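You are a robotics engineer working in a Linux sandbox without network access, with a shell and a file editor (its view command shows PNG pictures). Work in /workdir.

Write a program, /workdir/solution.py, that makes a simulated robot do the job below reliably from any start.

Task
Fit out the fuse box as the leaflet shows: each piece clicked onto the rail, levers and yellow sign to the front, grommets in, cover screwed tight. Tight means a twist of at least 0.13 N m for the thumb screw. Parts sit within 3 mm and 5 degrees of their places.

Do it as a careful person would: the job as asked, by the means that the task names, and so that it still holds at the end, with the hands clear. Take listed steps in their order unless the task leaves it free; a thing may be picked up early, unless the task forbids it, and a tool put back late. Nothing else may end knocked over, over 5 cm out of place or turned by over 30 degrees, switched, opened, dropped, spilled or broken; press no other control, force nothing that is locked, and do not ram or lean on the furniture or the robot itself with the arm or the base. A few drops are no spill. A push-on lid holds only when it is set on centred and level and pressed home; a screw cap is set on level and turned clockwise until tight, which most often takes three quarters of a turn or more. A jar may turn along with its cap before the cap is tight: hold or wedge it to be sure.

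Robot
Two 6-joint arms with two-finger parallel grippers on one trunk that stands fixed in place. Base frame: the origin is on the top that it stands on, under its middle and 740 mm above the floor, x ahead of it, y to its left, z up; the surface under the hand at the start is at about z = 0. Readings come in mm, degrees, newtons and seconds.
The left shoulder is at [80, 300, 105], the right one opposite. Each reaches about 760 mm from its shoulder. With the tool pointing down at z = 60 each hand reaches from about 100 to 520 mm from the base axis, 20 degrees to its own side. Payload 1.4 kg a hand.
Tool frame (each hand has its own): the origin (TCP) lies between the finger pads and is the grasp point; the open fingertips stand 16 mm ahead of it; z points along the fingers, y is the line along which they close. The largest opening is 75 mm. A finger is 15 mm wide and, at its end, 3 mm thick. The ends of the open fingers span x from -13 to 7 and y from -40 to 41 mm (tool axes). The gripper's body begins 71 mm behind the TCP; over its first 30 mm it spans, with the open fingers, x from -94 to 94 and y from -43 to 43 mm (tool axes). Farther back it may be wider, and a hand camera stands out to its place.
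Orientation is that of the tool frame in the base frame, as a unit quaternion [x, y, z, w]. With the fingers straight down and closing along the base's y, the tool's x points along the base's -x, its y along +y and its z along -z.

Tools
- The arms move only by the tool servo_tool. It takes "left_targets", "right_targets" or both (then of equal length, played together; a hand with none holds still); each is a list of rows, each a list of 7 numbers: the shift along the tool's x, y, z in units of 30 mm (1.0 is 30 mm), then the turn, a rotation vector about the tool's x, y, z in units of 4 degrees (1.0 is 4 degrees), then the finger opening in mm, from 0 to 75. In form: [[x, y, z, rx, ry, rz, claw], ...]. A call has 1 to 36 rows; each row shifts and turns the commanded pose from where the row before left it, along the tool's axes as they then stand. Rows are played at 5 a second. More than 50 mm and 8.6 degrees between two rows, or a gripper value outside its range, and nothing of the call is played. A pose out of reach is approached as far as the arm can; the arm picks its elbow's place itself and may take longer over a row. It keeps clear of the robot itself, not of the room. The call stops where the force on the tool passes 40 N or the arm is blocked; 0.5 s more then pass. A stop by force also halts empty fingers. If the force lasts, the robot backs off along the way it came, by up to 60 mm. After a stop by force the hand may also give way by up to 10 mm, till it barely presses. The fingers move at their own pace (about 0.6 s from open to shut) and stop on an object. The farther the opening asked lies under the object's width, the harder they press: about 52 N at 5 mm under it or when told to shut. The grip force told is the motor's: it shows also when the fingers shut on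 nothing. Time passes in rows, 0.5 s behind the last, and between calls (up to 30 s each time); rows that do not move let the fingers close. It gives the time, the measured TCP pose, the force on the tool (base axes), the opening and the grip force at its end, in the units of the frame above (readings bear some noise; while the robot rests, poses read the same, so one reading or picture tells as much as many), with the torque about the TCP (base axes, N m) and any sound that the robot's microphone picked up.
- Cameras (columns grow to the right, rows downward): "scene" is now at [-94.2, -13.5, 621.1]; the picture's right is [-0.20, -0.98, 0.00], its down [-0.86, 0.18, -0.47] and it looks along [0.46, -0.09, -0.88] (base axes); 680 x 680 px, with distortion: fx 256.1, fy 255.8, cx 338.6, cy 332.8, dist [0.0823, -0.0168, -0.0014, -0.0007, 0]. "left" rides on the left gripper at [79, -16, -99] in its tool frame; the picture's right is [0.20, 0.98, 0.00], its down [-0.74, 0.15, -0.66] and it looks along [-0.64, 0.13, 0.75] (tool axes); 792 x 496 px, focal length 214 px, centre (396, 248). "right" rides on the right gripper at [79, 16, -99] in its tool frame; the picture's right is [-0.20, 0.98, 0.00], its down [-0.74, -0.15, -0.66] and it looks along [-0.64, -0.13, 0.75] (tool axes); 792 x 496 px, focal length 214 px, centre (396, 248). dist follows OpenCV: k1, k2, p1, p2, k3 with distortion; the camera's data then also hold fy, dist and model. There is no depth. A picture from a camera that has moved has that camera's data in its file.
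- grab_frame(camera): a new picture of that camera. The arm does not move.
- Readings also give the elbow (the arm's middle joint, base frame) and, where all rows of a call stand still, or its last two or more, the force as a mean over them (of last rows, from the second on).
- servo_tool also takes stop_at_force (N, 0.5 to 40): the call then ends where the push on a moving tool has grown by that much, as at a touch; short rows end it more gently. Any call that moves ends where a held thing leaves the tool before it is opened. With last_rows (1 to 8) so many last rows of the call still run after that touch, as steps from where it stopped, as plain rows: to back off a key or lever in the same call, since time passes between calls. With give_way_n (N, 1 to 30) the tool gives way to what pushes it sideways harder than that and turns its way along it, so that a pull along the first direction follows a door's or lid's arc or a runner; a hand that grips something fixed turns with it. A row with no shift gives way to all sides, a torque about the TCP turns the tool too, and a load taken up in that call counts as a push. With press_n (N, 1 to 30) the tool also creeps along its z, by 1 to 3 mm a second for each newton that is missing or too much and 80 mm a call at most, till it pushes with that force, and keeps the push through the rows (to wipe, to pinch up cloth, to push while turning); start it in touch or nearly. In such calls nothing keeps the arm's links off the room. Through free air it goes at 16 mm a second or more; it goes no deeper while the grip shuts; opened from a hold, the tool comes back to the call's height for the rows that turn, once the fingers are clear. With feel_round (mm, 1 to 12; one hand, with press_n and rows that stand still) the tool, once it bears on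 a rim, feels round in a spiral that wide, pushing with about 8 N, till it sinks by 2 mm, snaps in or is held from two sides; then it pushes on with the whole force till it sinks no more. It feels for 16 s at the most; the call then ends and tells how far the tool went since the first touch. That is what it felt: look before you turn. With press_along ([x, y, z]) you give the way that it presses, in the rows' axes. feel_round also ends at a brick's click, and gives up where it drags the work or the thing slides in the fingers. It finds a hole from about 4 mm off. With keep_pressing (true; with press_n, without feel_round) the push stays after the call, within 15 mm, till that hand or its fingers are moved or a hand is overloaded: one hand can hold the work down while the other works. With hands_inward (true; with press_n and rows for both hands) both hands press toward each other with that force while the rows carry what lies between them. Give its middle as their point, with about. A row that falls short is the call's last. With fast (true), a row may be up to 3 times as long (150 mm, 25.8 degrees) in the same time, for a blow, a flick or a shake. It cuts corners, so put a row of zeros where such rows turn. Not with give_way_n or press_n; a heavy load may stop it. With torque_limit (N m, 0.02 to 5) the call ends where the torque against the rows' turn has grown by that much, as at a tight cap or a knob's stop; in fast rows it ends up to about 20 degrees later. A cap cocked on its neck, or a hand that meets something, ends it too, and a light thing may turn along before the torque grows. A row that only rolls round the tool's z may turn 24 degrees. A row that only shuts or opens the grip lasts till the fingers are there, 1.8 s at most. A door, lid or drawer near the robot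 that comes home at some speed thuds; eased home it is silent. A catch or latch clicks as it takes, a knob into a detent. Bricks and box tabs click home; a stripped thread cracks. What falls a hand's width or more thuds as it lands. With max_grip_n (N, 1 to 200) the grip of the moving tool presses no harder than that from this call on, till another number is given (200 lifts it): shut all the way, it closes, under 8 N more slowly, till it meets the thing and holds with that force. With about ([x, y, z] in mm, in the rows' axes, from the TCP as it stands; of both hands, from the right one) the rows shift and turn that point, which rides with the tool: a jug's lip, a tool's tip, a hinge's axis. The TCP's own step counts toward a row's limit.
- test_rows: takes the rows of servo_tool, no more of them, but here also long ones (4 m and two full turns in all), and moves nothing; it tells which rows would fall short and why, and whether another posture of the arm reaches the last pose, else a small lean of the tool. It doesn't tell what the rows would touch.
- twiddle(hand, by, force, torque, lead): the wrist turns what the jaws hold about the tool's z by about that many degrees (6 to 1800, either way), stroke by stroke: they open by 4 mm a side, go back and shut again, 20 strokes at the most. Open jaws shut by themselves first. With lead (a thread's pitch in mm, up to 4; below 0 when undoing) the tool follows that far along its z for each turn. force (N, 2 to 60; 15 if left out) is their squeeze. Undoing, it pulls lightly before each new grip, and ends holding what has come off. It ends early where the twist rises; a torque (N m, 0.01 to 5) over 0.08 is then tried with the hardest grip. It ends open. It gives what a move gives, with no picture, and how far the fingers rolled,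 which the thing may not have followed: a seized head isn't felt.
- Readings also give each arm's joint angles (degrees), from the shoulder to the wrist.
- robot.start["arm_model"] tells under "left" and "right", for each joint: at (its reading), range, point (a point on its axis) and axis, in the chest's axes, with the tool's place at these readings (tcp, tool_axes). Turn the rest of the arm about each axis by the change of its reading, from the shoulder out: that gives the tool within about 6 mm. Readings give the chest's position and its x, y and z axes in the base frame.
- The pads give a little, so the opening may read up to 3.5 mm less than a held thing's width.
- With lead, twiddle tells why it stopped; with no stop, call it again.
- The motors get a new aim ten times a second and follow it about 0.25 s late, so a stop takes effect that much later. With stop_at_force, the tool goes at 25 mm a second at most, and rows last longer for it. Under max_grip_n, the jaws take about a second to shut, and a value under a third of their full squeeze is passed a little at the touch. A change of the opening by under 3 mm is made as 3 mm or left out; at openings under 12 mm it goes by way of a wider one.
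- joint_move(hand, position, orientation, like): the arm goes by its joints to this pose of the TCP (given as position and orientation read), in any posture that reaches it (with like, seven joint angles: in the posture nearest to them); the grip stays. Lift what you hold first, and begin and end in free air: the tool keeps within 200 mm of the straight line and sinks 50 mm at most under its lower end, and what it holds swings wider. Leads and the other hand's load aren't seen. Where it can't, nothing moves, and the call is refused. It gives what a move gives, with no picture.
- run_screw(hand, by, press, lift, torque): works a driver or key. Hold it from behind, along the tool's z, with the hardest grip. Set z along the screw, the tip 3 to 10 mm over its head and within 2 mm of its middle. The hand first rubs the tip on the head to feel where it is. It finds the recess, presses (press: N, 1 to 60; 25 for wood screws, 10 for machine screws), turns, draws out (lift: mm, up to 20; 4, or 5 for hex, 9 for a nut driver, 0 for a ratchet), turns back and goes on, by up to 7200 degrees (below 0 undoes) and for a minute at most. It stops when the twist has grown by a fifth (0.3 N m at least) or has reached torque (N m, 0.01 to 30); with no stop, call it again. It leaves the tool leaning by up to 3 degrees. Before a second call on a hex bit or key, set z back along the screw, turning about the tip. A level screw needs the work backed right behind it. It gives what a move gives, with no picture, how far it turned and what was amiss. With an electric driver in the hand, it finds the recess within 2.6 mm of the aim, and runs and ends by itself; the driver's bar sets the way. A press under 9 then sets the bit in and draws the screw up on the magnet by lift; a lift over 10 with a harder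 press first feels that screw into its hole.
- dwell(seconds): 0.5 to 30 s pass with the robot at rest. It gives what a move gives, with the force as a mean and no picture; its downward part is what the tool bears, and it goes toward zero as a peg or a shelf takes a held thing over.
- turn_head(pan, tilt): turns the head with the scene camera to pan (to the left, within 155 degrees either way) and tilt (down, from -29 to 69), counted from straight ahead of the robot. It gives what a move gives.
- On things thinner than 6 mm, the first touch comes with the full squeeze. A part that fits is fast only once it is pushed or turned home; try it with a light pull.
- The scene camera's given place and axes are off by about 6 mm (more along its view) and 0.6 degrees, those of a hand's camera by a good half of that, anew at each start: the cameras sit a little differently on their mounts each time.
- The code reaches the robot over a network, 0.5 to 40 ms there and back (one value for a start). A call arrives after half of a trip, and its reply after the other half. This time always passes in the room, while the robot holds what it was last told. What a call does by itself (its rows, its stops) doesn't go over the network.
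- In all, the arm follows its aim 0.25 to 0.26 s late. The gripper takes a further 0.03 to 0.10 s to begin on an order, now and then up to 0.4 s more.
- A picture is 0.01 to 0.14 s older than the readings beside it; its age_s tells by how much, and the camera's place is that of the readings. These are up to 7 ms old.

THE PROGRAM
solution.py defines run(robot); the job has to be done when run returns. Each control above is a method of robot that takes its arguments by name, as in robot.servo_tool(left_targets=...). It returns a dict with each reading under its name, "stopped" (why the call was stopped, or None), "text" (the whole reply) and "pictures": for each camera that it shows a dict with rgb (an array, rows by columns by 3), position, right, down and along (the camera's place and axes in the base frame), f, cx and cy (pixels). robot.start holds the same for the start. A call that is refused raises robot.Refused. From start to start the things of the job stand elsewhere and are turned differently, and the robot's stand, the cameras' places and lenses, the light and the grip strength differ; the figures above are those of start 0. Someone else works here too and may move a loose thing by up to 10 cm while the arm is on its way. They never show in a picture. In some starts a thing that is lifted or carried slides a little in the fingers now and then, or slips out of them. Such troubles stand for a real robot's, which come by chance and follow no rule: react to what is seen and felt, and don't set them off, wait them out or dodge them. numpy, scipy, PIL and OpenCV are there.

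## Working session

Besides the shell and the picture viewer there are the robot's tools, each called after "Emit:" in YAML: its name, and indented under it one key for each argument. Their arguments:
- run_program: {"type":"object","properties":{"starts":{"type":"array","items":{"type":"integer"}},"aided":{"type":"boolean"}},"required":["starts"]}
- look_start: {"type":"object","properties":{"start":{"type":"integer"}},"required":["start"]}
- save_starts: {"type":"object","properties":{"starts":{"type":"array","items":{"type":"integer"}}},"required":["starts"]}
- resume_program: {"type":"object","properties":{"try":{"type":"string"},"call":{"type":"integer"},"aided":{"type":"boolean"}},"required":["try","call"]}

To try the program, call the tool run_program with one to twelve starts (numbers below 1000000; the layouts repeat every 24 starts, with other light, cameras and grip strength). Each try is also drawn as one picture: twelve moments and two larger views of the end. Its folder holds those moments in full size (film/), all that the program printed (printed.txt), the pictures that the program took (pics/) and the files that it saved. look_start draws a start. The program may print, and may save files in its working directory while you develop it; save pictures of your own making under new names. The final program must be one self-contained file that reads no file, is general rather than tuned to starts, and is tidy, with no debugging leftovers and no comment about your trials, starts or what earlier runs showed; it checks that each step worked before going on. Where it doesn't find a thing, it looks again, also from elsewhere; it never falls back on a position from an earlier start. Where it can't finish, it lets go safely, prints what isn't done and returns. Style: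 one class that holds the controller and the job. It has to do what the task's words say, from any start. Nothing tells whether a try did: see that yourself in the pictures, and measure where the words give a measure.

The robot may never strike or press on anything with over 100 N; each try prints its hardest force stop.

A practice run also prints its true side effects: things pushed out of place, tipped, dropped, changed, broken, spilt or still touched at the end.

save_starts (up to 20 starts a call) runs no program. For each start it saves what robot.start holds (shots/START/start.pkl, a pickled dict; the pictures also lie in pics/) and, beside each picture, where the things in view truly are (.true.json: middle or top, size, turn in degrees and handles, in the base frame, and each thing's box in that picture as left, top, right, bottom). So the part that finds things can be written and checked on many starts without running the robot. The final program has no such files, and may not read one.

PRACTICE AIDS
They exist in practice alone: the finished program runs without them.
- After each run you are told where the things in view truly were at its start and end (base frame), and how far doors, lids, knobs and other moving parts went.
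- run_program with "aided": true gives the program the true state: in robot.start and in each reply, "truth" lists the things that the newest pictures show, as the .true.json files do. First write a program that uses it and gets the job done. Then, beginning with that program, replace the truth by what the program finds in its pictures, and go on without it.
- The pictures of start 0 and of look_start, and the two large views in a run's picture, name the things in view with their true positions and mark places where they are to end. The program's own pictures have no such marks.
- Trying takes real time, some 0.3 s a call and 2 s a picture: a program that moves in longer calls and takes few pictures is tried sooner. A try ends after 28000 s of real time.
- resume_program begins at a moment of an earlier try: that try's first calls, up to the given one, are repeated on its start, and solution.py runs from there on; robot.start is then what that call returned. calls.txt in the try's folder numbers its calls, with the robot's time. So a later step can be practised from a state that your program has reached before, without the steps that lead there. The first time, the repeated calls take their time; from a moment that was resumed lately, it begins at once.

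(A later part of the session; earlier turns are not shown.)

```bash
cd /workdir; ls; cat dev_solution.py; cat harness.py; wc -l src/*.py; ls runs | tail -20
```

```text
__pycache__
a_bias.py
a_bias2.py
a_cal.py
a_cal2.py
a_fr.py
a_id.py
a_kin.py
a_kin2.py
a_kin_t.py
a_kp.py
a_scr.py
a_slips.py
ba0.py
boxfits.pkl
build.sh
c_small.py
cnt.txt
core.py
core0.py
dev.py
dev_solution.py
e1.py
ed.py
exp_screw.py
final.py
harness.py
kin.py
lay.py
lying.pkl
lying2.pkl
lying3.pkl
m_box.py
m_cov.py
m_fing.py
m_piece.py
m_piece2.py
m_small.py
mkfinal.py
models.py
mont.py
off.py
ov.py
pics
runs
shots
show.py
solution.py
src
src_bak1
src_bak2
src_bak3
src_bak4
start0
t1.py
t2.py
t_arm.py
t_ask.py
t_bench.py
t_bench2.py
t_box.py
t_cap.py
t_cap2.py
t_cap3.py
t_dbg.py
t_g.py
t_g2.py
t_g3.py
t_g4.py
t_g5.py
t_grip.py
t_held.py
t_hold.py
t_id.py
t_leaf.py
t_map.py
t_piv.py
t_plan.py
t_probe.py
t_probe2.py
t_probe3.py
t_probe4.py
t_rect.py
t_s.py
t_s10.py
t_s11.py
t_s2.py
t_s3.py
t_s4.py
t_s5.py
t_s6.py
t_s7.py
t_s8.py
t_s9.py
t_scene.py
t_scr.py
t_str.py
t_str2.py
t_stray.py
t_top.py
t_wall.py
v
vis.py
import sys; sys.path.insert(0,'/workdir')
from harness import *
def run(robot): full(robot)
import os
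os.environ['OPENBLAS_NUM_THREADS']='1'
import sys,time,pickle,re,json,glob,traceback
import core
from core import *
cv2.setNumThreads(1)
np.set_printoptions(precision=1,suppress=True,linewidth=220)
KIND={'isolator':ORDER[0],'trip switch':ORDER[1],'cooker trip':ORDER[2],'ring trip':ORDER[3],'heater trip':ORDER[4],'shed trip':ORDER[5],'lighting trip':ORDER[6],'blanking piece':ORDER[8],'cable grommet':GROMMET,'fuse box cover':COVER,'thumb screw':SCREW,'leaflet':LEAFLET}
def true_pose(t):
    k=KIND[t['name']]; m=model(k); mid=m.shape.middle
    if k==LEAFLET: return shift(*t['centre'][:2])@turn(Z,t['yaw'])
    R=turn(Z,t['yaw'])
    if t['tilt']>45: R=R@turn(Y,90)@turn(Z,180) if k in CAPS else R@turn(Y,90)
    return shift(*t['centre'])@R@shift(*-mid)
def fmt(M):
    return '%s ypr%s'%(M[:3,3],Rotation.from_matrix(M[:3,:3]).as_euler('ZYX',degrees=True) if abs(M[2,0])<.8 else np.array([np.degrees(np.arctan2(M[1,2],M[0,2])),M[2,0]*90]))
class Spy:
    """counts calls, prints sounds and stops"""
    def __init__(s,robot): s.r=robot; s.start=robot.start; s.Refused=robot.Refused; s.n=0; s.pics=0; s.truth=None; s.clock=robot.start['clock']
    def __getattr__(s,name):
        f=getattr(s.r,name)
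        def g(**kw):
            r=f(**kw); s.n+=1; s.clock=r.get('clock',s.clock)
            if name=='grab_frame': s.truth=r.get('truth'); s.pics+=1
            for l in r['text'].split('\n'):
                if name in('servo_tool','joint_move') and l and not re.match('clock|left|right|chest|head |stopped',l): print('   [%d] %s'%(s.n,l[:300]))
            if r.get('stopped'): print('   [%d] STOP %s'%(s.n,r['stopped'][:300]))
            return r
        return g
class Dev(FuseBoxFitter):
    def __init__(s,robot):
        spy=Spy(robot)
        if 'left' not in spy.start.get('pictures',{}) or 'right' not in spy.start.get('pictures',{}):
            spy.start=dict(spy.start,pictures=pickle.load(open('/workdir/shots/0/start.pkl','rb'))['pictures'])
        super().__init__(spy); s.t0=time.time(); s.k=0; os.makedirs('log',exist_ok=True)
    def play(s,path,**o):
        a0=s.arm.aim.copy(); q0=s.motors()
        try: return super().play(path,**o)
        finally:
            P=np.vstack([s.true_joints(a0),path]); open('plays.txt','a').write(' '.join('%.3f'%x for x in np.r_[s.robot.n,s.hand=='left',bool(s.held),bool(s.reading['stopped']),s.arm.exact,s.arm.aim,s.motors(),a0,q0,P[-1]-P[max(len(P)-4,0)],s.reading[s.hand+'_ft_force']])+'\n')
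    def say(s,*a): print('%d t%.0f'%(s.robot.n,s.robot.clock),*a,flush=True)
    def record(s,view,cam):
        view.k=s.k=s.k+1
        cv2.imwrite('log/%03d.png'%view.k,(view.image[:,:,::-1]*255).round().astype('u1'))
        view.meta=dict(motors=getattr(view,'motors',None),mount=s.arm.mount,zero=s.arm.zero,cam=cam,pose=view.pose,focal=view.focal,centre=view.centre,tool=getattr(view,'tool',None),width=s.width,hand=s.hand,truth=s.robot.truth,call=s.robot.n,reading={k:v for k,v in s.reading.items() if k not in('pictures','text','truth')},arms={h:(a.stand,a.zero) for h,a in s.arms.items()},
            things=[(t.kind,t.pose,t.seated) for t in s.things if t.kind!=UNKNOWN],held=s.held and s.held.kind,fits=[])
        s.dump(view)
    def dump(s,view): pickle.dump(view.meta,open('log/%03d.pkl'%view.k,'wb'))
    def note(s,view,kind,pose): view.meta['fits'].append((kind,pose)); s.dump(view)
    def look(s):
        v=super().look(); s.record(v,s.hand); return v
    def look_round(s,*a):
        V=super().look_round(*a)
        for v in V: s.record(v,'scene')
        return V
    def identify(s,view,place):
        f=super().identify(view,place)
        s.say('#%d id'%view.k,place.mean(0)[:2],len(place),'->',f and f.kind,'|',' '.join('%s %.2f/%d/%.2f/%.1f'%(t.kind[:4],t.support,t.count,t.alike,t.share) for t in s.trials if t.support>.35))
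        if f: s.note(view,f.kind,f.pose)
        return f
    def audit(s,n):
        seen={}
        for c in ('scene','left','right'):
            for t in json.load(open('/workdir/shots/%d/pics/000_%s.true.json'%(n%24,c)))['things']: seen[tuple(t['centre'])]=t
        for t in s.things:
            T=[x for x in seen.values() if KIND[x['name']]==t.kind]
            if T:
                c=carry(t.pose,t.shape.middle); x=min(T,key=lambda x:norm(x['centre']-c)); print('  map %-8s err %s %s | y%d t%d f%.1f'%(t.kind[:8],c-x['centre'],fmt(t.pose).split('ypr')[1],x['yaw'],x['tilt'],t.facing))
            else: print('  map',t.kind,carry(t.pose,t.shape.middle))
        print('  missing',s.missing(),'bench',to_vector(s.bench.pose)[5],s.bench.reach,len(s.walls))
    def truly(s,thing):
        c=carry(thing.pose,thing.shape.middle); T=[t for t in s.robot.truth or [] if KIND[t['name']]==thing.kind]
        if not T: return ''
        t=min(T,key=lambda t:norm(t['centre']-c)); return 'TRUE %s y%d t%d err %s'%(t['centre'],t['yaw'],t['tilt'],c-t['centre'])
    def sight_box(s,view,*a):
        f=super().sight_box(view,*a); s.note(view,BOX,f.pose); s.say('#%d box %.2f n%d'%(view.k,f.support,f.count),to_vector(inv(s.box.pose)@f.pose)); return f
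    def refresh(s,view,thing,*a):
        p=thing.pose; ok=super().refresh(view,thing,*a); s.note(view,thing.kind,thing.pose)
        s.say('#%d see'%view.k,thing.kind,ok,'%.2f'%core.LAST.support,'moved',to_vector(inv(p)@thing.pose),'facing %.1f'%thing.facing,s.truly(thing)); return ok
    def measure_grip(s,view):
        g=s.grip; f=super().measure_grip(view); s.note(view,s.held.kind,f.pose); s.say('#%d grip %.2f n%d'%(view.k,f.support,f.count),to_vector(s.grip@inv(g)),'w',s.width); return f
    def plan(s,thing,*a):
        t=time.time(); p=super().plan(thing,*a); s.say('plan',thing.kind,s.hand,'cost %.1f'%p.cost,'lean',p.grasp.lean,'w',p.grasp.width,'final' if p.final else fmt(p.target),'%.1fs'%(time.time()-t)); return p
    def state(s,tag,box=None,seat=None):
        r=s.reading; h=s.hand; e=''
        if s.held: e=s.offset((s.box.pose if box is None else box)@(np.eye(4) if seat is None else seat))
        s.say(tag,e,'lag',(s.forward(s.aimed())-s.tool())[:3,3],'F',r[h+'_ft_force'],'w',s.width)
    def settle(s,goal,tolerance=1.,point=(0,0,0),tries=5):
        n=s.robot.n; e0=norm(carry(goal,point)-carry(s.tool(),point)); super().settle(goal,tolerance,point,tries)
        if s.verbose: s.say('  settle %.1f -> %.1f (%.1f deg) in %d'%(e0,norm(carry(goal,point)-carry(s.tool(),point)),apart(goal,s.tool())[1],s.robot.n-n))
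    verbose=False
    def trace(s,tag,home):
        if tag=='stand': t=s.trials[0]; s.say('  stand %.2f/%d/%.2f'%(t.support,t.count,t.alike))
        elif home is None: s.state(tag) if tag in('on top','dragged') else s.say(tag)
        else: s.state(tag,home)
    def mark(s,name):
        if name=='stock': s.audit(s.number)
        s.checkpoint(name)
    number=int(os.getcwd().split('start')[-1]) if 'start' in os.getcwd() else 0
    def plan_drag(s,thing):
        w,t=super().plan_drag(thing)
        if w is not None: s.say('DRAG',thing.kind,thing.pose[:2,3],w[:2],'lean %.0f'%np.degrees(np.arccos(-t[2,2])),'ytilt %.2f'%t[2,1])
        return w,t
    def plan_snatch(s,thing):
        p=super().plan_snatch(thing)
        if np.isfinite(p.cost): s.say('SNATCH cost %.1f slant %.0f w %.0f'%(p.cost,2*p.grasp.cost,p.grasp.width),s.inverse(p.start@p.grasp.pose)[0])
        return p
    def pass_on(s,thing):
        s.say('PASS',thing.kind,thing.pose[:2,3]); super().pass_on(thing)
    def sight_leaflet(s,view):
        L=s.loose(LEAFLET)[0]; e=L.edges; super().sight_leaflet(view)
        if L.edges>e: s.say('#%d leaflet'%view.k,int(L.edges),s.truly(L))
    def recover(s,thing):
        s.say('RECOVER',thing and thing.kind,'held',bool(s.held),'w',s.width,'tool',s.tool()[:3,3])
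        if thing and not s.held:
            s.look(); s.say('  truth',[(t['centre'],t['yaw'],t['tilt']) for t in s.robot.truth or [] if KIND[t['name']]==thing.kind])
        super().recover(thing)
    def first(s,kind): return [t for t in s.things if t.kind==kind and not t.seated][0]
    def checkpoint(s,name):
        d={k:v for k,v in s.__dict__.items() if k not in('robot','reading','heights','bulky','t0','troubles')}
        d['_n']=s.robot.n; pickle.dump(d,open('state_%s.pkl'%name,'wb')); s.say('CHECKPOINT',name,'call',s.robot.n)
    def restore(s,path):
        s.__dict__.update(pickle.load(open(path,'rb'))); s.robot.n=s.__dict__.pop('_n',0)
        s.fitter=s.__dict__.get('_fitter',min(SIDE,key=lambda h:norm(BASE[h]-s.box.pose[:3,3])))
        for t in s.things:
            t.askew=getattr(t,'askew',False)
            if t.kind!=UNKNOWN: t.shape=model(t.kind).shape
    def cheat(s,start,box):
        """coarse map from the saved truth"""
        seen={}
        for c in ('scene','left','right'):
            for t in json.load(open('/workdir/shots/%d/pics/000_%s.true.json'%(start%24,c)))['things']: seen[tuple(t['centre'])]=t
        s.box=s.add(BOX,box)
        for t in seen.values(): s.add(KIND[t['name']],true_pose(t))
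        s.add(HOLDER,box@shift(440,-60))
        s.bench=Record(pose=np.eye(4),reach=np.array([700,1100,100,400])); s.surveying=False
_track=core.track
def track(*a,**k):
    core.LAST=_track(*a,**k); return core.LAST
core.track=track

def full(robot,state=None,first=0,cls=None):
    out=sys.stdout; sys.stdout=open('log.txt','w',buffering=1)
    s=(cls or Dev)(robot)
    try:
        if state:
            s.restore(state); steps=s.steps()[first:]; s.steps=lambda: steps; s.take_stock=lambda: None; s.audit=lambda n: None
            s.checkpoint=lambda name: Dev.checkpoint(Bare(s),name)
        s.work()
    except Exception: traceback.print_exc(file=sys.stdout); print('Stopped: CRASH')
    s.say('END cpu %.0f'%time.process_time()); sys.stdout.close(); sys.stdout=out
    L=[l.strip()[:48] for l in open('log.txt') if re.match('Trying|Stopped|The fuse|While|.*END cpu|.*DRAG|.*PASS|.*SNATCH|.*heard: (pop|thud|crack)',l)]
    print(' | '.join('%s%s'%(l.replace('Trying again: ',''),' x%d'%len(g) if len(g)>1 else '') for l,g in ((l,list(g)) for l,g in itertools.groupby(L)))[-600:])
def Bare(s):
    b=object.__new__(Dev); b.__dict__.update({k:v for k,v in s.__dict__.items() if not callable(v) or k=='robot'}); return b
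   173 src/1_geometry.py
   312 src/2_shapes.py
   333 src/3_vision.py
  1071 src/4_class.py
   309 src/5_job.py
  2198 total
041_start16
041_start17
041_start18
041_start21
041_start22
041_start23
041_start8
042_start8
043_start8
044_start8
045_start8
046_start8
047_start8
048_start8
049_start8
050_start8
051_start8
052_start21
053_start0
053_start47
```

```bash
cd /workdir; cat src/4_class.py | sed -n 1,560p
```

```text
# ---------------------------------------------------------------- the job

CELL, CHART_CORNER, CHART_SIZE = 2.0, np.array([-500.0, -1100.0]), (750, 1100)
MARGINS = np.array([0, 2, 4, 6, 10, 16])
TALLEST, LYING = 82, 36         # heights of the loose things
SIGHT = 430.0                   # how far a hand's camera tells things apart
BACK = np.array([40, 32, 24])   # how far a hand stands back from a grasp, as reach allows
ORDER = ('red isolator', 'yellow trip switch', 'orange cooker trip', 'purple ring trip', 'blue heater trip',
         'black shed trip', 'green lighting trip', 'green lighting trip', 'blanking piece')
FOLDED = (-25, 88, 85, 0, 0)    # the joints of an arm at rest, from the shoulder on
ZENITH = np.array([300.0, 0.0, 4500.0])
ENOUGH = {SCREW: .52}           # support that it takes to accept a fit, where it is less than usual
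TWIST = .2                      # N m read at the wrist, its friction included, that count as tight
STOCK = (GROMMET, GROMMET, *ORDER, COVER, SCREW, SCREW, HOLDER)


def plain_to_see(eye, points):
    distance = norm(points - eye, axis=1)
    return (distance < SIGHT) & (eye[2] - points[:, 2] > .4 * distance)


def cells(points):
    return np.clip((points[..., :2] - CHART_CORNER) / CELL + .5, 0, np.array(CHART_SIZE) - 1).astype(int)


def resting(thing):
    return thing.pose if thing.askew else levelled(thing.kind, thing.pose)


def tipped_over(before, pose):
    """A grommet's top and bottom look alike. One that has tipped over lies with its top away from where it stood."""
    middle = model(GROMMET).shape.middle
    top = before[:3, Z] + unit(carry(pose, middle) - carry(before, middle)) * (.5, .5, 0)
    return pose if pose[:3, Z] @ top >= 0 else pose @ about(middle, turn(Y, 180))


def symmetries(kind, pose):
    """The poses in which a thing looks the same as in this one."""
    if kind == SCREW and abs(pose[Z, Z]) > .7:
        return pose @ turn(Z, np.arange(0, 360, 15))
    return pose @ np.array(MIRROR[:2 if kind in (GROMMET, 'blanking piece') else 1])


class FuseBoxFitter:
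    """Drives the arms, keeps track of the things on the bench and does the job.

    A step that does not work out raises RuntimeError; the job then frees the hand,
    looks again and tries anew.
    """

    def __init__(self, robot):
        self.robot, self.reading = robot, robot.start
        self.troubles = (RuntimeError, ValueError, robot.Refused)
        self.random = np.random.default_rng(0)
        self.arms = {}
        for hand in SIDE:
            mount = inv(self.read_pose(hand)) @ camera_pose(robot.start['pictures'][hand])
            self.arms[hand] = Record(aim=None, exact=False, opening=75, zero=np.zeros(6), stand=np.eye(4), flange=np.eye(4),
                                     given_mount=mount, mount=mount, errors=np.zeros(17), sightings=[])
        self.hand = self.fitter = 'left'
        self.things, self.count, self.box = [], 0, None
        self.held = self.grip = self.span = None
        self.bench, self.walls, self.surveying = None, [], True
        self.heights = self.bulky = None
        self.mishaps, self.snaps, self.pops = [], 0, 0

    # ------------------------------------------------------------ readings and moves

    @property
    def arm(self):
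        return self.arms[self.hand]

    @property
    def width(self):
        return self.reading[self.hand + '_width']

    def read_pose(self, hand):
        pose = shift(*self.reading[hand + '_position'])
        pose[:3, :3] = Rotation.from_quat(self.reading[hand + '_orientation']).as_matrix()
        return pose

    def motors_at(self, read_pose):
        return inverse(self.hand, read_pose)[0]

    def motors(self):
        return self.motors_at(self.read_pose(self.hand))

    def links(self, q):
        return [self.arm.stand @ frame for frame in links(self.hand, q)]

    def forward(self, q):
        return self.arm.stand @ forward(self.hand, q) @ self.arm.flange

    def inverse(self, pose):
        return inverse(self.hand, inv(self.arm.stand) @ pose @ inv(self.arm.flange))

    def true_joints(self, motors):
        return motors + self.arm.zero + sag(self.hand, motors)

    def motors_for(self, q):
        return np.clip(q - self.arm.zero - sag(self.hand, q - self.arm.zero), LOWEST + .5, HIGHEST - .5)

    def joints(self):
        return self.true_joints(self.motors())

    def tool(self):
        return self.forward(self.joints())

    def aimed(self):
        """The joint angles last commanded."""
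        return self.true_joints(self.motors() if self.arm.aim is None else self.arm.aim)

    def take_aim(self):
        """Makes the commanded pose known, as it drifts over many rows, by a joint move to where the arm is. For free air."""
        pose = self.read_pose(self.hand)
        self.arm.aim = self.motors_at(pose)
        with contextlib.suppress(self.robot.Refused):
            self.reading = self.robot.joint_move(hand=self.hand, position=pose[:3, 3].tolist(),
                                                 orientation=Rotation.from_matrix(pose[:3, :3]).as_quat().tolist())
            self.arm.exact = True

    def play(self, path, **options):
        """One servo call through these joint angles, one row each. Tells why it stopped, if it did."""
        arm, motors = self.arm, self.motors_for(np.asarray(path))
        poses = forward(self.hand, np.vstack([arm.aim, motors]))
        steps = to_vector(inv(poses[:-1]) @ poses[1:]) / (30, 30, 30, 4, 4, 4)
        rows = [[*step, arm.opening] for step in steps.tolist()]
        self.reading = self.robot.servo_tool(**{self.hand + '_targets': rows}, **options)
        arm.aim = motors[-1]
        sounds = self.reading['text'].partition('heard:')[2].partition('\n')[0]
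        self.snaps, self.pops = self.snaps + sounds.count('snap'), self.pops + sounds.count('pop')
        if self.reading['stopped']:
            arm.aim, arm.exact = self.motors(), False
        thing = self.held
        if thing and (abs(self.width - self.span) > 4 or 'left the tool' in (self.reading['stopped'] or '')):
            thing.pose, self.held = self.tool() @ self.grip, None
            raise RuntimeError('the %s slipped out' % thing.kind)
        return self.reading['stopped']

    def glide(self, corners, pace=1.0):
        if self.follow(corners, pace):
            raise RuntimeError('a move ended early: ' + self.reading['stopped'])

    def follow(self, corners, pace=1.0, **options):
        """Follows straight lines in joint space from the present aim, gently at ends and bends. Tells why it stopped."""
        corners = np.array([self.aimed(), *corners])
        legs = [leg(a, b) for a, b in zip(corners, corners[1:])]
        path = np.vstack(legs)
        poses = forward(self.hand, self.motors_for(path))
        way, angle = apart(poses[:-1], poses[1:])
        rows = np.maximum(way / 42, angle / 8) / pace + 1e-9
        bends = norm(np.diff(unit(np.diff(corners, axis=0)), axis=0), axis=1) ** 2 / 2
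        rows[np.cumsum([len(part) for part in legs])[:-1] - 1] += pace * bends
        time = np.r_[0, np.cumsum(rows)]
        calls = int(time[-1] // 30) + 1
        for start in np.arange(calls) * time[-1] / calls:
            length = time[-1] / calls
            count = int(np.ceil(length + min(3.0, 2 * np.sqrt(length))))
            speed = np.minimum(1, np.minimum(np.arange(count) + .7, count - np.arange(count) - .5) / 2.6)
            moments = start + length * np.cumsum(speed) / speed.sum()
            stopped = self.play(np.stack([np.interp(moments, time, angles) for angles in path.T], 1), **options)
            if stopped:
                return stopped

    def line(self, start, goal):
        """Joint angles along the straight way between two tool poses."""
        share = np.linspace(0, 1, int(max(apart(start, goal)) / 4) + 2)[1:, None]
        path, room = self.inverse(start @ from_vector(share * to_vector(inv(start) @ goal)))
        if room.min() < 0:
            raise RuntimeError('a pose is out of reach')
        return path

    def move(self, goal, pace=.4):
        self.glide(self.line(self.forward(self.aimed()), goal), pace)

    def creep(self, goal):
        """A short move from where the tool really is, with an allowance for each joint's friction."""
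        q, aim = self.joints(), self.aimed()
        step = self.inverse(goal)[0] - q
        way = np.sign(step)
        new = np.where(abs(step) > .1, q + step + way * np.clip(way * (aim - q), .05, .8), aim)
        if self.play(np.linspace(aim, new, int(apart(self.tool(), goal)[0] / 5) + 2)[1:]):
            raise RuntimeError('a move ended early: ' + self.reading['stopped'])

    def settle(self, goal, tolerance=1.0, point=(0, 0, 0), tries=5):
        """Creeps until a point that rides with the tool is at its goal."""
        for _ in range(tries):
            tool = self.tool()
            miss, angle = carry(goal, point) - carry(tool, point), apart(tool, goal)[1]
            if angle < .7 and norm(miss) < tolerance:
                return
            if angle > 7 or norm(miss) > 14:
                raise RuntimeError('the hand is held up')
            self.creep(shift(*miss) @ tool if angle < .7 else goal)

    def pushing(self, tool, point, force):
        """The joint angles to aim at for the soft arm to push with a force at a point, with the tool in this pose."""
        q = self.inverse(tool)[0]
        return q + joint_torques(self.links(q), point, force) * (1 / STIFFNESS + SAG)

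    def set_fingers(self, opening, force=200):
        self.arm.opening = opening
        self.play([self.aimed()] * 3, max_grip_n=force)

    def relax(self):
        """Aims at where the hand is, so that it no longer pushes."""
        self.glide([self.joints()], .5)

    # ------------------------------------------------------------ keeping clear

    def add(self, kind, pose, shape=None):
        thing = Record(kind=kind, pose=pose, shape=shape or model(kind).shape, seated=False, askew=False,
                       facing=0.0, edges=0)
        self.things.append(thing)
        self.count += 1
        return thing

    def others(self, *skip):
        return [thing for thing in self.things if not any(thing is other for other in skip)]

    def robot_parts(self):
        """The mast, the arms' feet and the idle arm."""
        parts = [np.vstack([disc(0, 0, 40, (0, 700)), disc(-170, 0, 40, (0, 700))]), disc(0, 0, 55, (0, 100))]
        for hand, (x, y, _) in BASE.items():
            parts += [disc(x, y, 50, (0, 135)), grid((x - 38, x + 38), (y - 102, y + 102), (0, 12))]
            if hand != self.hand:
                places = [frame[:3, 3] for frame in links(hand, inverse(hand, self.read_pose(hand))[0])]
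                parts += [np.vstack([disc(x, y, 70, (0, z + 60)) for x, y, z in pair])
                          for pair in zip(places[1:], places[2:])]
        return parts

    def chart(self, *skip, floor=-100):
        """Draws the heights of all that stands on the bench, widened by each of the margins."""
        parts = self.robot_parts() + self.walls + [carry(thing.pose, part) for thing in self.others(self.held, *skip)
                                                   for part in thing.shape.parts]
        height = np.full(CHART_SIZE, -100, 'i2')
        for part in sorted(parts, key=lambda part: part[:, 2].max()):
            corners = ((part[:, :2] - CHART_CORNER) / CELL).round().astype('i4')
            cv2.fillConvexPoly(height, cv2.convexHull(corners[:, ::-1].copy()), round(part[:, 2].max()))
        if self.surveying:
            height, floor = cv2.dilate(height, np.ones((17, 17), 'u1')), TALLEST
        height = np.maximum(height, floor)
        self.heights = np.stack([cv2.dilate(height, cv2.getStructuringElement(
            cv2.MORPH_ELLIPSE, (2 * round(margin / CELL) + 1,) * 2)) for margin in MARGINS], -1)
        self.bulky = cv2.dilate(height, np.ones((41, 41), 'u1'))

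    def gaps(self, points):
        """Distances from points to what is charted, up to the widest margin."""
        cell = cells(points)
        above = points[..., 2:].astype('f4') - self.heights[cell[..., 0], cell[..., 1]]
        return np.minimum(np.maximum(above, np.r_[-99, MARGINS[:-1]].astype('f4')).min(-1), MARGINS[-1])

    def clearance(self, path, opening, load=None):
        """The least room round the arm, its hand and a load, at each of these joint angles."""
        skin = gripper(self.hand, opening).skin
        give = np.where(skin[:, 2] > -14, 2.5, 0)
        if load is not None:
            skin, give = np.vstack([skin, load]), np.r_[give, np.zeros(len(load))]
        rooms = []
        for part in np.array_split(path, len(path) // 400 + 1):
            frames = self.links(part)
            points = carry(frames[-1] @ self.arm.flange, skin)
            elbow, bend, wrist = (frames[k][:, :3, 3] for k in (2, 3, 4))
            limbs = np.concatenate([np.linspace(elbow, bend, 6, axis=1), wrist[:, None]], 1)
            cell = cells(limbs)
            palm = carry(frames[5], np.array([[0, 0, -86.0]]))
            local = carry(inv(frames[1]), np.concatenate([palm, points[:, ::5]], 1))
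            upper_arm = norm(local - np.clip(local, 0, (0, 0, 264)), axis=2)
            upper_arm = np.minimum(upper_arm[:, 0] - 136, upper_arm.min(1) - 45)
            rooms.append(np.min([(self.gaps(points) + give).min(1), (points[..., 2] + 2 * give).min(1),
                                 upper_arm, carry(inv(frames[0]), wrist[:, None])[:, 0, X] - 70,
                                 (limbs[..., 2] - 45 - np.maximum(self.bulky[cell[..., 0], cell[..., 1]], 0)).min(1)], 0))
        return np.concatenate(rooms)

    def room(self, path):
        """Clearance with the hand as it is."""
        load = carry(self.grip, model(self.held.kind).skin) if self.held else None
        return self.clearance(np.atleast_2d(path), round(max(self.width, self.arm.opening)), load)

    def column(self, pose, height):
        """Joint angles that lift the tool from a pose, leaning it outward only where it has to."""
        outward = unit((pose[:3, 3] - BASE[self.hand]) * (1, 1, 0))
        leans, pulls = grid(np.arange(0, 45, 1.5), (0, 8, 16, 30)).T
        path = [self.inverse(pose)[0]]
        for rise in np.linspace(0, height, int(height / 10) + 2)[1:]:
            motion = from_vector(np.c_[-pulls[:, None] * outward + (0, 0, rise),
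                                       leans[:, None] * np.cross(outward, (0, 0, 1))])
            q, room = self.inverse(about(pose[:3, 3], motion) @ pose)
            path.append(q[np.argmin(leans + pulls / 3 + 30 * np.maximum(3 - room, 0))])
        return np.array(path[1:])

    def route(self, start, goal):
        """Corners of a free way in joint space: the shortest one through a cloud of free postures."""
        need = min(12, *self.room([start, goal])) - .6
        share, size = self.random.uniform((-.3, 0), (1.3, 1), (600, 2)).T[..., None]
        cloud = start + np.clip(share, 0, 1) * (goal - start) + size * self.random.normal(
< truncated lines 297-298 >
...  cloud = np.clip(cloud, LOWEST + 4, HIGHEST - 4)
        for nod in (0, 2):
            cloud = cloud[self.room(cloud + (0, nod, 0, 0, 0, 0)) >= MARGINS[-1]] if len(cloud) else cloud
        nodes = np.vstack([start, goal, cloud[:160]])
        lengths = norm(nodes[:, None] - nodes, axis=2) + 10
        free = set()
        for _ in range(500):
            onward, chain = dijkstra(lengths, indices=1, return_predecessors=True)[1], [0]
            if onward[0] < 0:
                break
            while chain[-1] != 1:
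                chain.append(onward[chain[-1]])
            for a, b in set(zip(chain, chain[1:])) - free:
                if all(self.room(leg(nodes[a], nodes[b])[::every]).min() >= need for every in (7, 1)):
                    free.add((a, b))
                else:
                    lengths[a, b] = lengths[b, a] = 0
            if free.issuperset(zip(chain, chain[1:])):
                return nodes[chain[1:]]
        raise RuntimeError('no free way for the arm')

    def way_up(self, pose, room=11):
        """The part of the column over a pose that it takes to get into the clear."""
        path = np.vstack([self.inverse(pose)[0], self.column(pose, 130)])
        rooms = self.room(path)
        return path[:np.argmax(rooms >= min(room, rooms.max())) + 1]

    def travel(self, goal, pace=1.0):
        """Takes the hand to a pose by a free way, coming down on it where the room is tight."""
        self.chart(floor=LYING)
        if not self.arm.exact:
            self.glide(self.way_up(self.tool()), .5)
            self.take_aim()
        up, down = self.way_up(self.forward(self.aimed())), self.way_up(goal)[::-1]
        self.glide([*up, *self.route(up[-1], down[0])], pace)
        self.take_aim()
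        if len(down) > 1 or apart(self.tool(), goal)[0] > 3:
            self.glide(down, .4)
        if apart(self.tool(), goal)[0] > 14:
            self.arm.exact = False
            raise RuntimeError('the hand did not arrive')

    # ------------------------------------------------------------ looking

    def look(self):
        """A view from the working hand."""
        arm = self.arm
        picture = self.robot.grab_frame(camera=self.hand)['pictures'][self.hand]
        motors = self.motors_at(camera_pose(picture) @ inv(arm.given_mount))
        tool = self.forward(self.true_joints(motors))
        view = make_view(picture, tool @ arm.mount)
        view.motors, view.tool = motors, tool
        view.own = [(gripper(self.hand, round(self.width)), tool)] + self.robot_bodies(self.hand)
        if self.held:
            self.held.pose = tool @ self.grip
        return view

    def robot_bodies(self, looking=None):
        """The robot's own shapes with their poses, without the hand that looks."""
        fixed, *limbs, hand_shape = robot_shapes()
        bodies = [(shape, np.eye(4)) for shape in fixed]
        for hand, arm in self.arms.items():
            frames = [arm.stand @ frame for frame in links(hand, inverse(hand, self.read_pose(hand))[0] + arm.zero)]
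            bodies += list(zip(limbs, frames)) + [(hand_shape, frames[-1])] * (hand != looking)
        return bodies

    def look_round(self, pans=(-55, 0, 55)):
        """Views from the head, to both sides and ahead."""
        views = []
        for pan in pans:
            self.reading = self.robot.turn_head(pan=pan, tilt=55)
            picture = self.robot.grab_frame(camera='scene')['pictures']['scene']
            views.append(make_view(picture, camera_pose(picture)))
            views[-1].own = self.robot_bodies()
        return views

    @staticmethod
    def level_colours(views):
        """Points at the bench's height, and how their colours in each view differ from the bench's round the mast."""
        xs, ys = (np.arange(low, low + CELL * size, 8) for low, size in zip(CHART_CORNER, CHART_SIZE))
        points = grid(xs, ys, (0,))
        colours = np.full((len(views), len(points), 3), np.nan)
        for view, row in zip(views, colours):
            seen = in_sight(view, points, view.own, 5)
            row[seen] = colours_at(view, points[seen])
            row -= np.nanmedian(row[norm(points - (60, 0, 0), axis=1) < 170], 0)
        return points, colours.mean(2), np.ptp(colours, axis=2)

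    def find_bench(self, views):
        """Finds the bench as a rectangle of one colour round the mast."""
        points, light, tint = self.level_colours(views)
        plain = ((light > -.7) & (light < .45) & (tint < .09)).any(0)
        votes = np.where(plain, 1, np.where(np.isnan(light).all(0), -.02, -.5))
        self.bench = max((rectangle(points, votes, angle) for angle in range(90)), key=lambda found: found.votes)

    def find_walls(self, views):
        """Moves the bench's sides to the clearest edges beyond what stands on it, and finds the walls there."""
        points, _, tint = self.level_colours(views)
        standing = np.vstack([*BASE.values()] + [carry(thing.pose, grid((-230, 230), (0,), (0,))) for thing in self.things])
        for k in range(4):
            side, reach = self.bench.pose @ turn(Z, 90 * k), self.bench.reach
            least = max(60, round(carry(inv(side), standing)[:, X].max()))
            fars, along = np.arange(least, max(least, reach[k]) + 21, 5), np.linspace(-reach[k - 1], reach[(k + 1) % 4], 60)
            steps = [self.step_across(views, carry(side, grid((far - 12, far + 12), along, (0,)))) for far in fars]
            reach[k] = fars[np.argmax(steps)] if max(steps) > .17 else max(least, reach[k])
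            out, sideways, _ = carry(inv(side), points).T
            beyond = tint[:, (abs(out - reach[k] - 95) < 65) & (sideways > along[0]) & (sideways < along[-1])]
            if (beyond < .25).sum() > max(40, 3 * (beyond > .25).sum()):
                self.walls.append(carry(side, grid(reach[k] + (10, 400), along[[0, -1]] + (-300, 300), (0, 999))))

    @staticmethod
    def step_across(views, points):
        """The usual difference in colour between the first and the second half of some points."""
        steps = [np.zeros(10)]
        for view in views:
            seen = in_sight(view, points, view.own).reshape(2, -1).all(0)
            inner, outer = (colours_at(view, row[seen]) for row in points.reshape(2, -1, 3))
            steps.append(norm(outer - inner, axis=1))
        return np.minimum(np.concatenate(steps), .3).mean()

    def on_bench(self, points, inset=0.0):
        local = carry(inv(self.bench.pose), points)[..., :2]
        return (np.concatenate([local, -local], -1) < self.bench.reach - inset).all(-1)

    def bench_points(self, step, height=0.0):
        xs, ys = (np.arange(step / 2 - self.bench.reach[k + 2], self.bench.reach[k], step) for k in (X, Y))
        return carry(self.bench.pose, grid(xs, ys, (height,)))

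    def find_large(self, views, kind, places, yaws):
        """Searches the head's views for the box or the leaflet, round each of some places.

        The last fit goes by the low edges alone, which a slight error in the camera's tilt shifts the least.
        """
        shape, fits = model(kind).shape, []
        low = shape.points[:, Z] < TALLEST
        foot = Record(**{**vars(shape), 'points': shape.points[low], 'along': shape.along[low]})
        for place in places:
            around = place + grid(*[np.arange(-160, 161, 40)] * 2, (40,))
            view = max(views, key=lambda view: in_sight(view, around, view.own).sum()
                       - norm(project(view, place) - view.centre) / 100)
            others = self.around(view)
            x, y, *_, yaw = to_vector(search(view, shape, np.eye(4), [place[:2]], yaws, 120, others).pose)
            found = search(view, shape, np.eye(4), (x, y) + grid(BOTH, BOTH) * 60, yaw + np.array([-3, 0, 3]), 70, others)
            fits += [track(view, foot, pose, others, (10, 10, 4, .6, .6, 3)) for pose in found.pose @ shift(y=(-40, 0, 40))]
        return max(fits, key=lambda result: result.count * result.support)

    def find_box(self, views):
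        """Finds the box where its brown plate and brass rail show, and the leaflet behind it. Tells whether it did."""
        points, warm = self.bench_points(10, 20), 0
        for view in views:
            seen, tint = in_sight(view, points, view.own), np.full(len(points), np.nan)
            tint[seen] = colours_at(view, points[seen]) @ (1, 0, -1)
            warm = warm | (tint > np.nanmedian(np.r_[tint, 0]) + .3)
        points = points[(warm > 0) & self.on_bench(points, 60) & within(points, np.array([*BASE.values()]), 520)]
        self.things, places = [], []
        while len(points) and len(places) < 3:
            near = densest(points, 110)
            places.append(points[near].mean(0) * (1, 1, 0))
            points = np.delete(points, near, 0)
        box = self.find_large(views, BOX, places, np.arange(0, 180, 6)) if places else None
        if box is None or box.support < .35:
            return False
        pose = levelled(BOX, box.pose)
        self.box = self.add(BOX, pose @ MIRROR[int(pose[:3, Y] @ pose[:3, 3] < 0)])
        leaflet = self.find_large(views, LEAFLET, carry(self.box.pose, grid((-150, 50), (250,), (0,))),
                                  to_vector(self.box.pose)[5] + np.arange(-16, 17, 4))
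        self.add(LEAFLET, levelled(LEAFLET, leaflet.pose))
        return leaflet.support > .3

    def around(self, view, *skip):
        return view.own + [(thing.shape, thing.pose) for thing in self.others(*skip) if thing.kind != UNKNOWN]

    def find_fingers(self):
        """Finds how the hand's camera really sits, from where it sees the fingers."""
        arm, views = self.arm, []
        for opening in (30, 75):
            self.set_fingers(opening)
            view = self.look()
            view.pose = shift(z=1000) @ arm.given_mount
            views.append((view, solid(finger_parts(self.hand, self.width), 2),
                          solid(palm_parts(self.hand, self.width), 50)))
        home, steps = shift(z=1000), np.arange(-10, 10.1, 1.25)
        offsets, merit = grid(steps, steps, steps), 0
        for view, fingers, palm in views:
            edges = outline(view, fingers, home, [(palm, home)], 2)
            pixels = project(view, carry(home, edges.points) + offsets[:, None])
            across = sum(sample(slope.mean(2), pixels) * normal for slope, normal in zip(slopes(view, 1.5), edges.normals.T))
            merit = merit + np.clip(across * np.sign(edges.contrast.sum(1)), 0, .5).sum(1)
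        start = home @ shift(*offsets[merit.argmax()])
        fits = [fit(view, fingers, home, [(palm, start)], (8, 8, 8, .2, .2, .2), start=start, reaches=(3, 2, 2))
                for view, fingers, palm in views]
        offset = np.linalg.solve(sum(found.information for found in fits),
                                 sum(found.information @ to_vector(inv(home) @ found.pose) for found in fits))
        arm.mount = inv(from_vector(offset)) @ arm.given_mount

    def calibrate(self):
        """Fits the joints' zeros, the arm's stand and its flange to all sightings of the box."""
        arm = self.arm
        motors, seen, pivots, weights = (np.array(column) for column in zip(*arm.sightings))
        sagging = motors + sag(self.hand, motors)
        spread = np.r_[[3, 1.2, 1.2, 2, 2, 2], [15, 15, 1.5, .6, 1.2], [1, 1, 1, .3, .4, .3]]

        def unpack(errors):
            return errors[:6], about(BASE[self.hand], from_vector([*errors[6:11], 0])), from_vector(errors[11:])

        def misses(step):
            zero, stand, flange = unpack(arm.errors + step)
            camera = stand @ forward(self.hand, sagging + zero) @ flange @ arm.mount
            miss = to_vector(inv(camera @ seen) @ self.box.pose @ pivots)
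            return np.r_[(weights @ miss[..., None]).ravel(), (arm.errors + step) / spread]

        arm.errors = arm.errors + least_squares(misses, np.zeros(len(spread)), loss='soft_l1', f_scale=1.5,
                                                x_scale=spread, max_nfev=25).x
        arm.zero, arm.stand, arm.flange = unpack(arm.errors)

    def sight_box(self, view, spread=(1.5, 1.5, 1.5, .4, .4, .4)):
        """Where the box is in a view. A good sighting is kept for calibration."""
        found = track(view, self.box.shape, self.box.pose, self.around(view, self.box), spread, self.box.pose)
        if found.support > .4 and found.count > 80:
            data = found.information - np.diag(np.array(spread) ** -2.0) + 1e-6 * np.eye(6)
            doubt = 4 * inv(data) + np.diag([.35, .35, .35, .1, .1, .1]) ** 2
            self.arm.sightings.append((view.motors, inv(view.pose) @ found.pose @ found.pivot, found.pivot,
                                       np.linalg.cholesky(inv(doubt)).T))
        return found

    def vantages(self, points, distance, count=6000):
        """Joint angles from which the hand's camera might see points; with how well it sees each."""
        middle = points.mean(0) - BASE[self.hand]
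        q = self.random.uniform((-55, -45, 35, 0, -55, -110), (55, 70, 150, 84, 55, 110), (count, 6))
        q[:, 0] = np.clip(q[:, 0] + np.degrees(np.arctan2(middle[1], middle[0])), LOWEST[0] + 5, HIGHEST[0] - 5)
        cameras = self.forward(q) @ self.arm.mount
        local = carry(inv(cameras), points)
        u, v = np.moveaxis(local[..., :2] / np.maximum(local[..., 2:], 1), -1, 0)
        free = (abs(u) < 1.4) & (v > -.95) & (v < np.interp(abs(u), (0, .6, 1.2), (-.22, -.2, .5)))
        steep = unit(cameras[:, None, :3, 3] - points)[..., 2]
        merit = free * np.clip(steep / .7, 0, 1) * np.minimum(distance / np.maximum(norm(local, axis=2), 1), 1)
        self.chart()
        best = np.argsort(-merit.sum(1))[:1200]
        best = best[self.room(q[best]) >= MARGINS[-1]]
        best = best[self.room(q[best] + (0, 3, 0, 0, 0, 0)) >= MARGINS[-1]]
        return q[best], merit[best]

    def prepare(self, hand):
        """Puts a hand to work; the first time, calibrates it on the box."""
        self.hand = hand
        if self.arm.sightings:
            return
        corners = carry(self.box.pose, grid((-150, 0, 150), (-75, 75), (RIM,)))
        q, merit = self.vantages(corners, 300, 20000)
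        q = q[merit.sum(1) >= min(.8 * merit.sum(1).max(), np.sort(merit.sum(1))[::-1][:150].min())]
        chosen = [q[0]]
        for _ in range(8):
            chosen.append(q[np.argmax(np.min([norm((q - other) * (1, 1, 1, 1.5, 1.5, .5), axis=1) for other in chosen], 0))])
        while chosen:
            goal = chosen.pop(np.argmin([abs(other - self.joints()).max() for other in chosen]))
            self.travel(self.forward(goal))
            if self.arm.mount is self.arm.given_mount:
                self.find_fingers()
            before = len(self.arm.sightings)
            self.sight_box(self.look(), (12, 12, 8, 3, 3, 3) if before < 3 else (5, 5, 4, 1.5, 1.5, 1.5))
            if len(self.arm.sightings) > before:
                self.calibrate()
        if len(self.arm.sightings) < 3:
```

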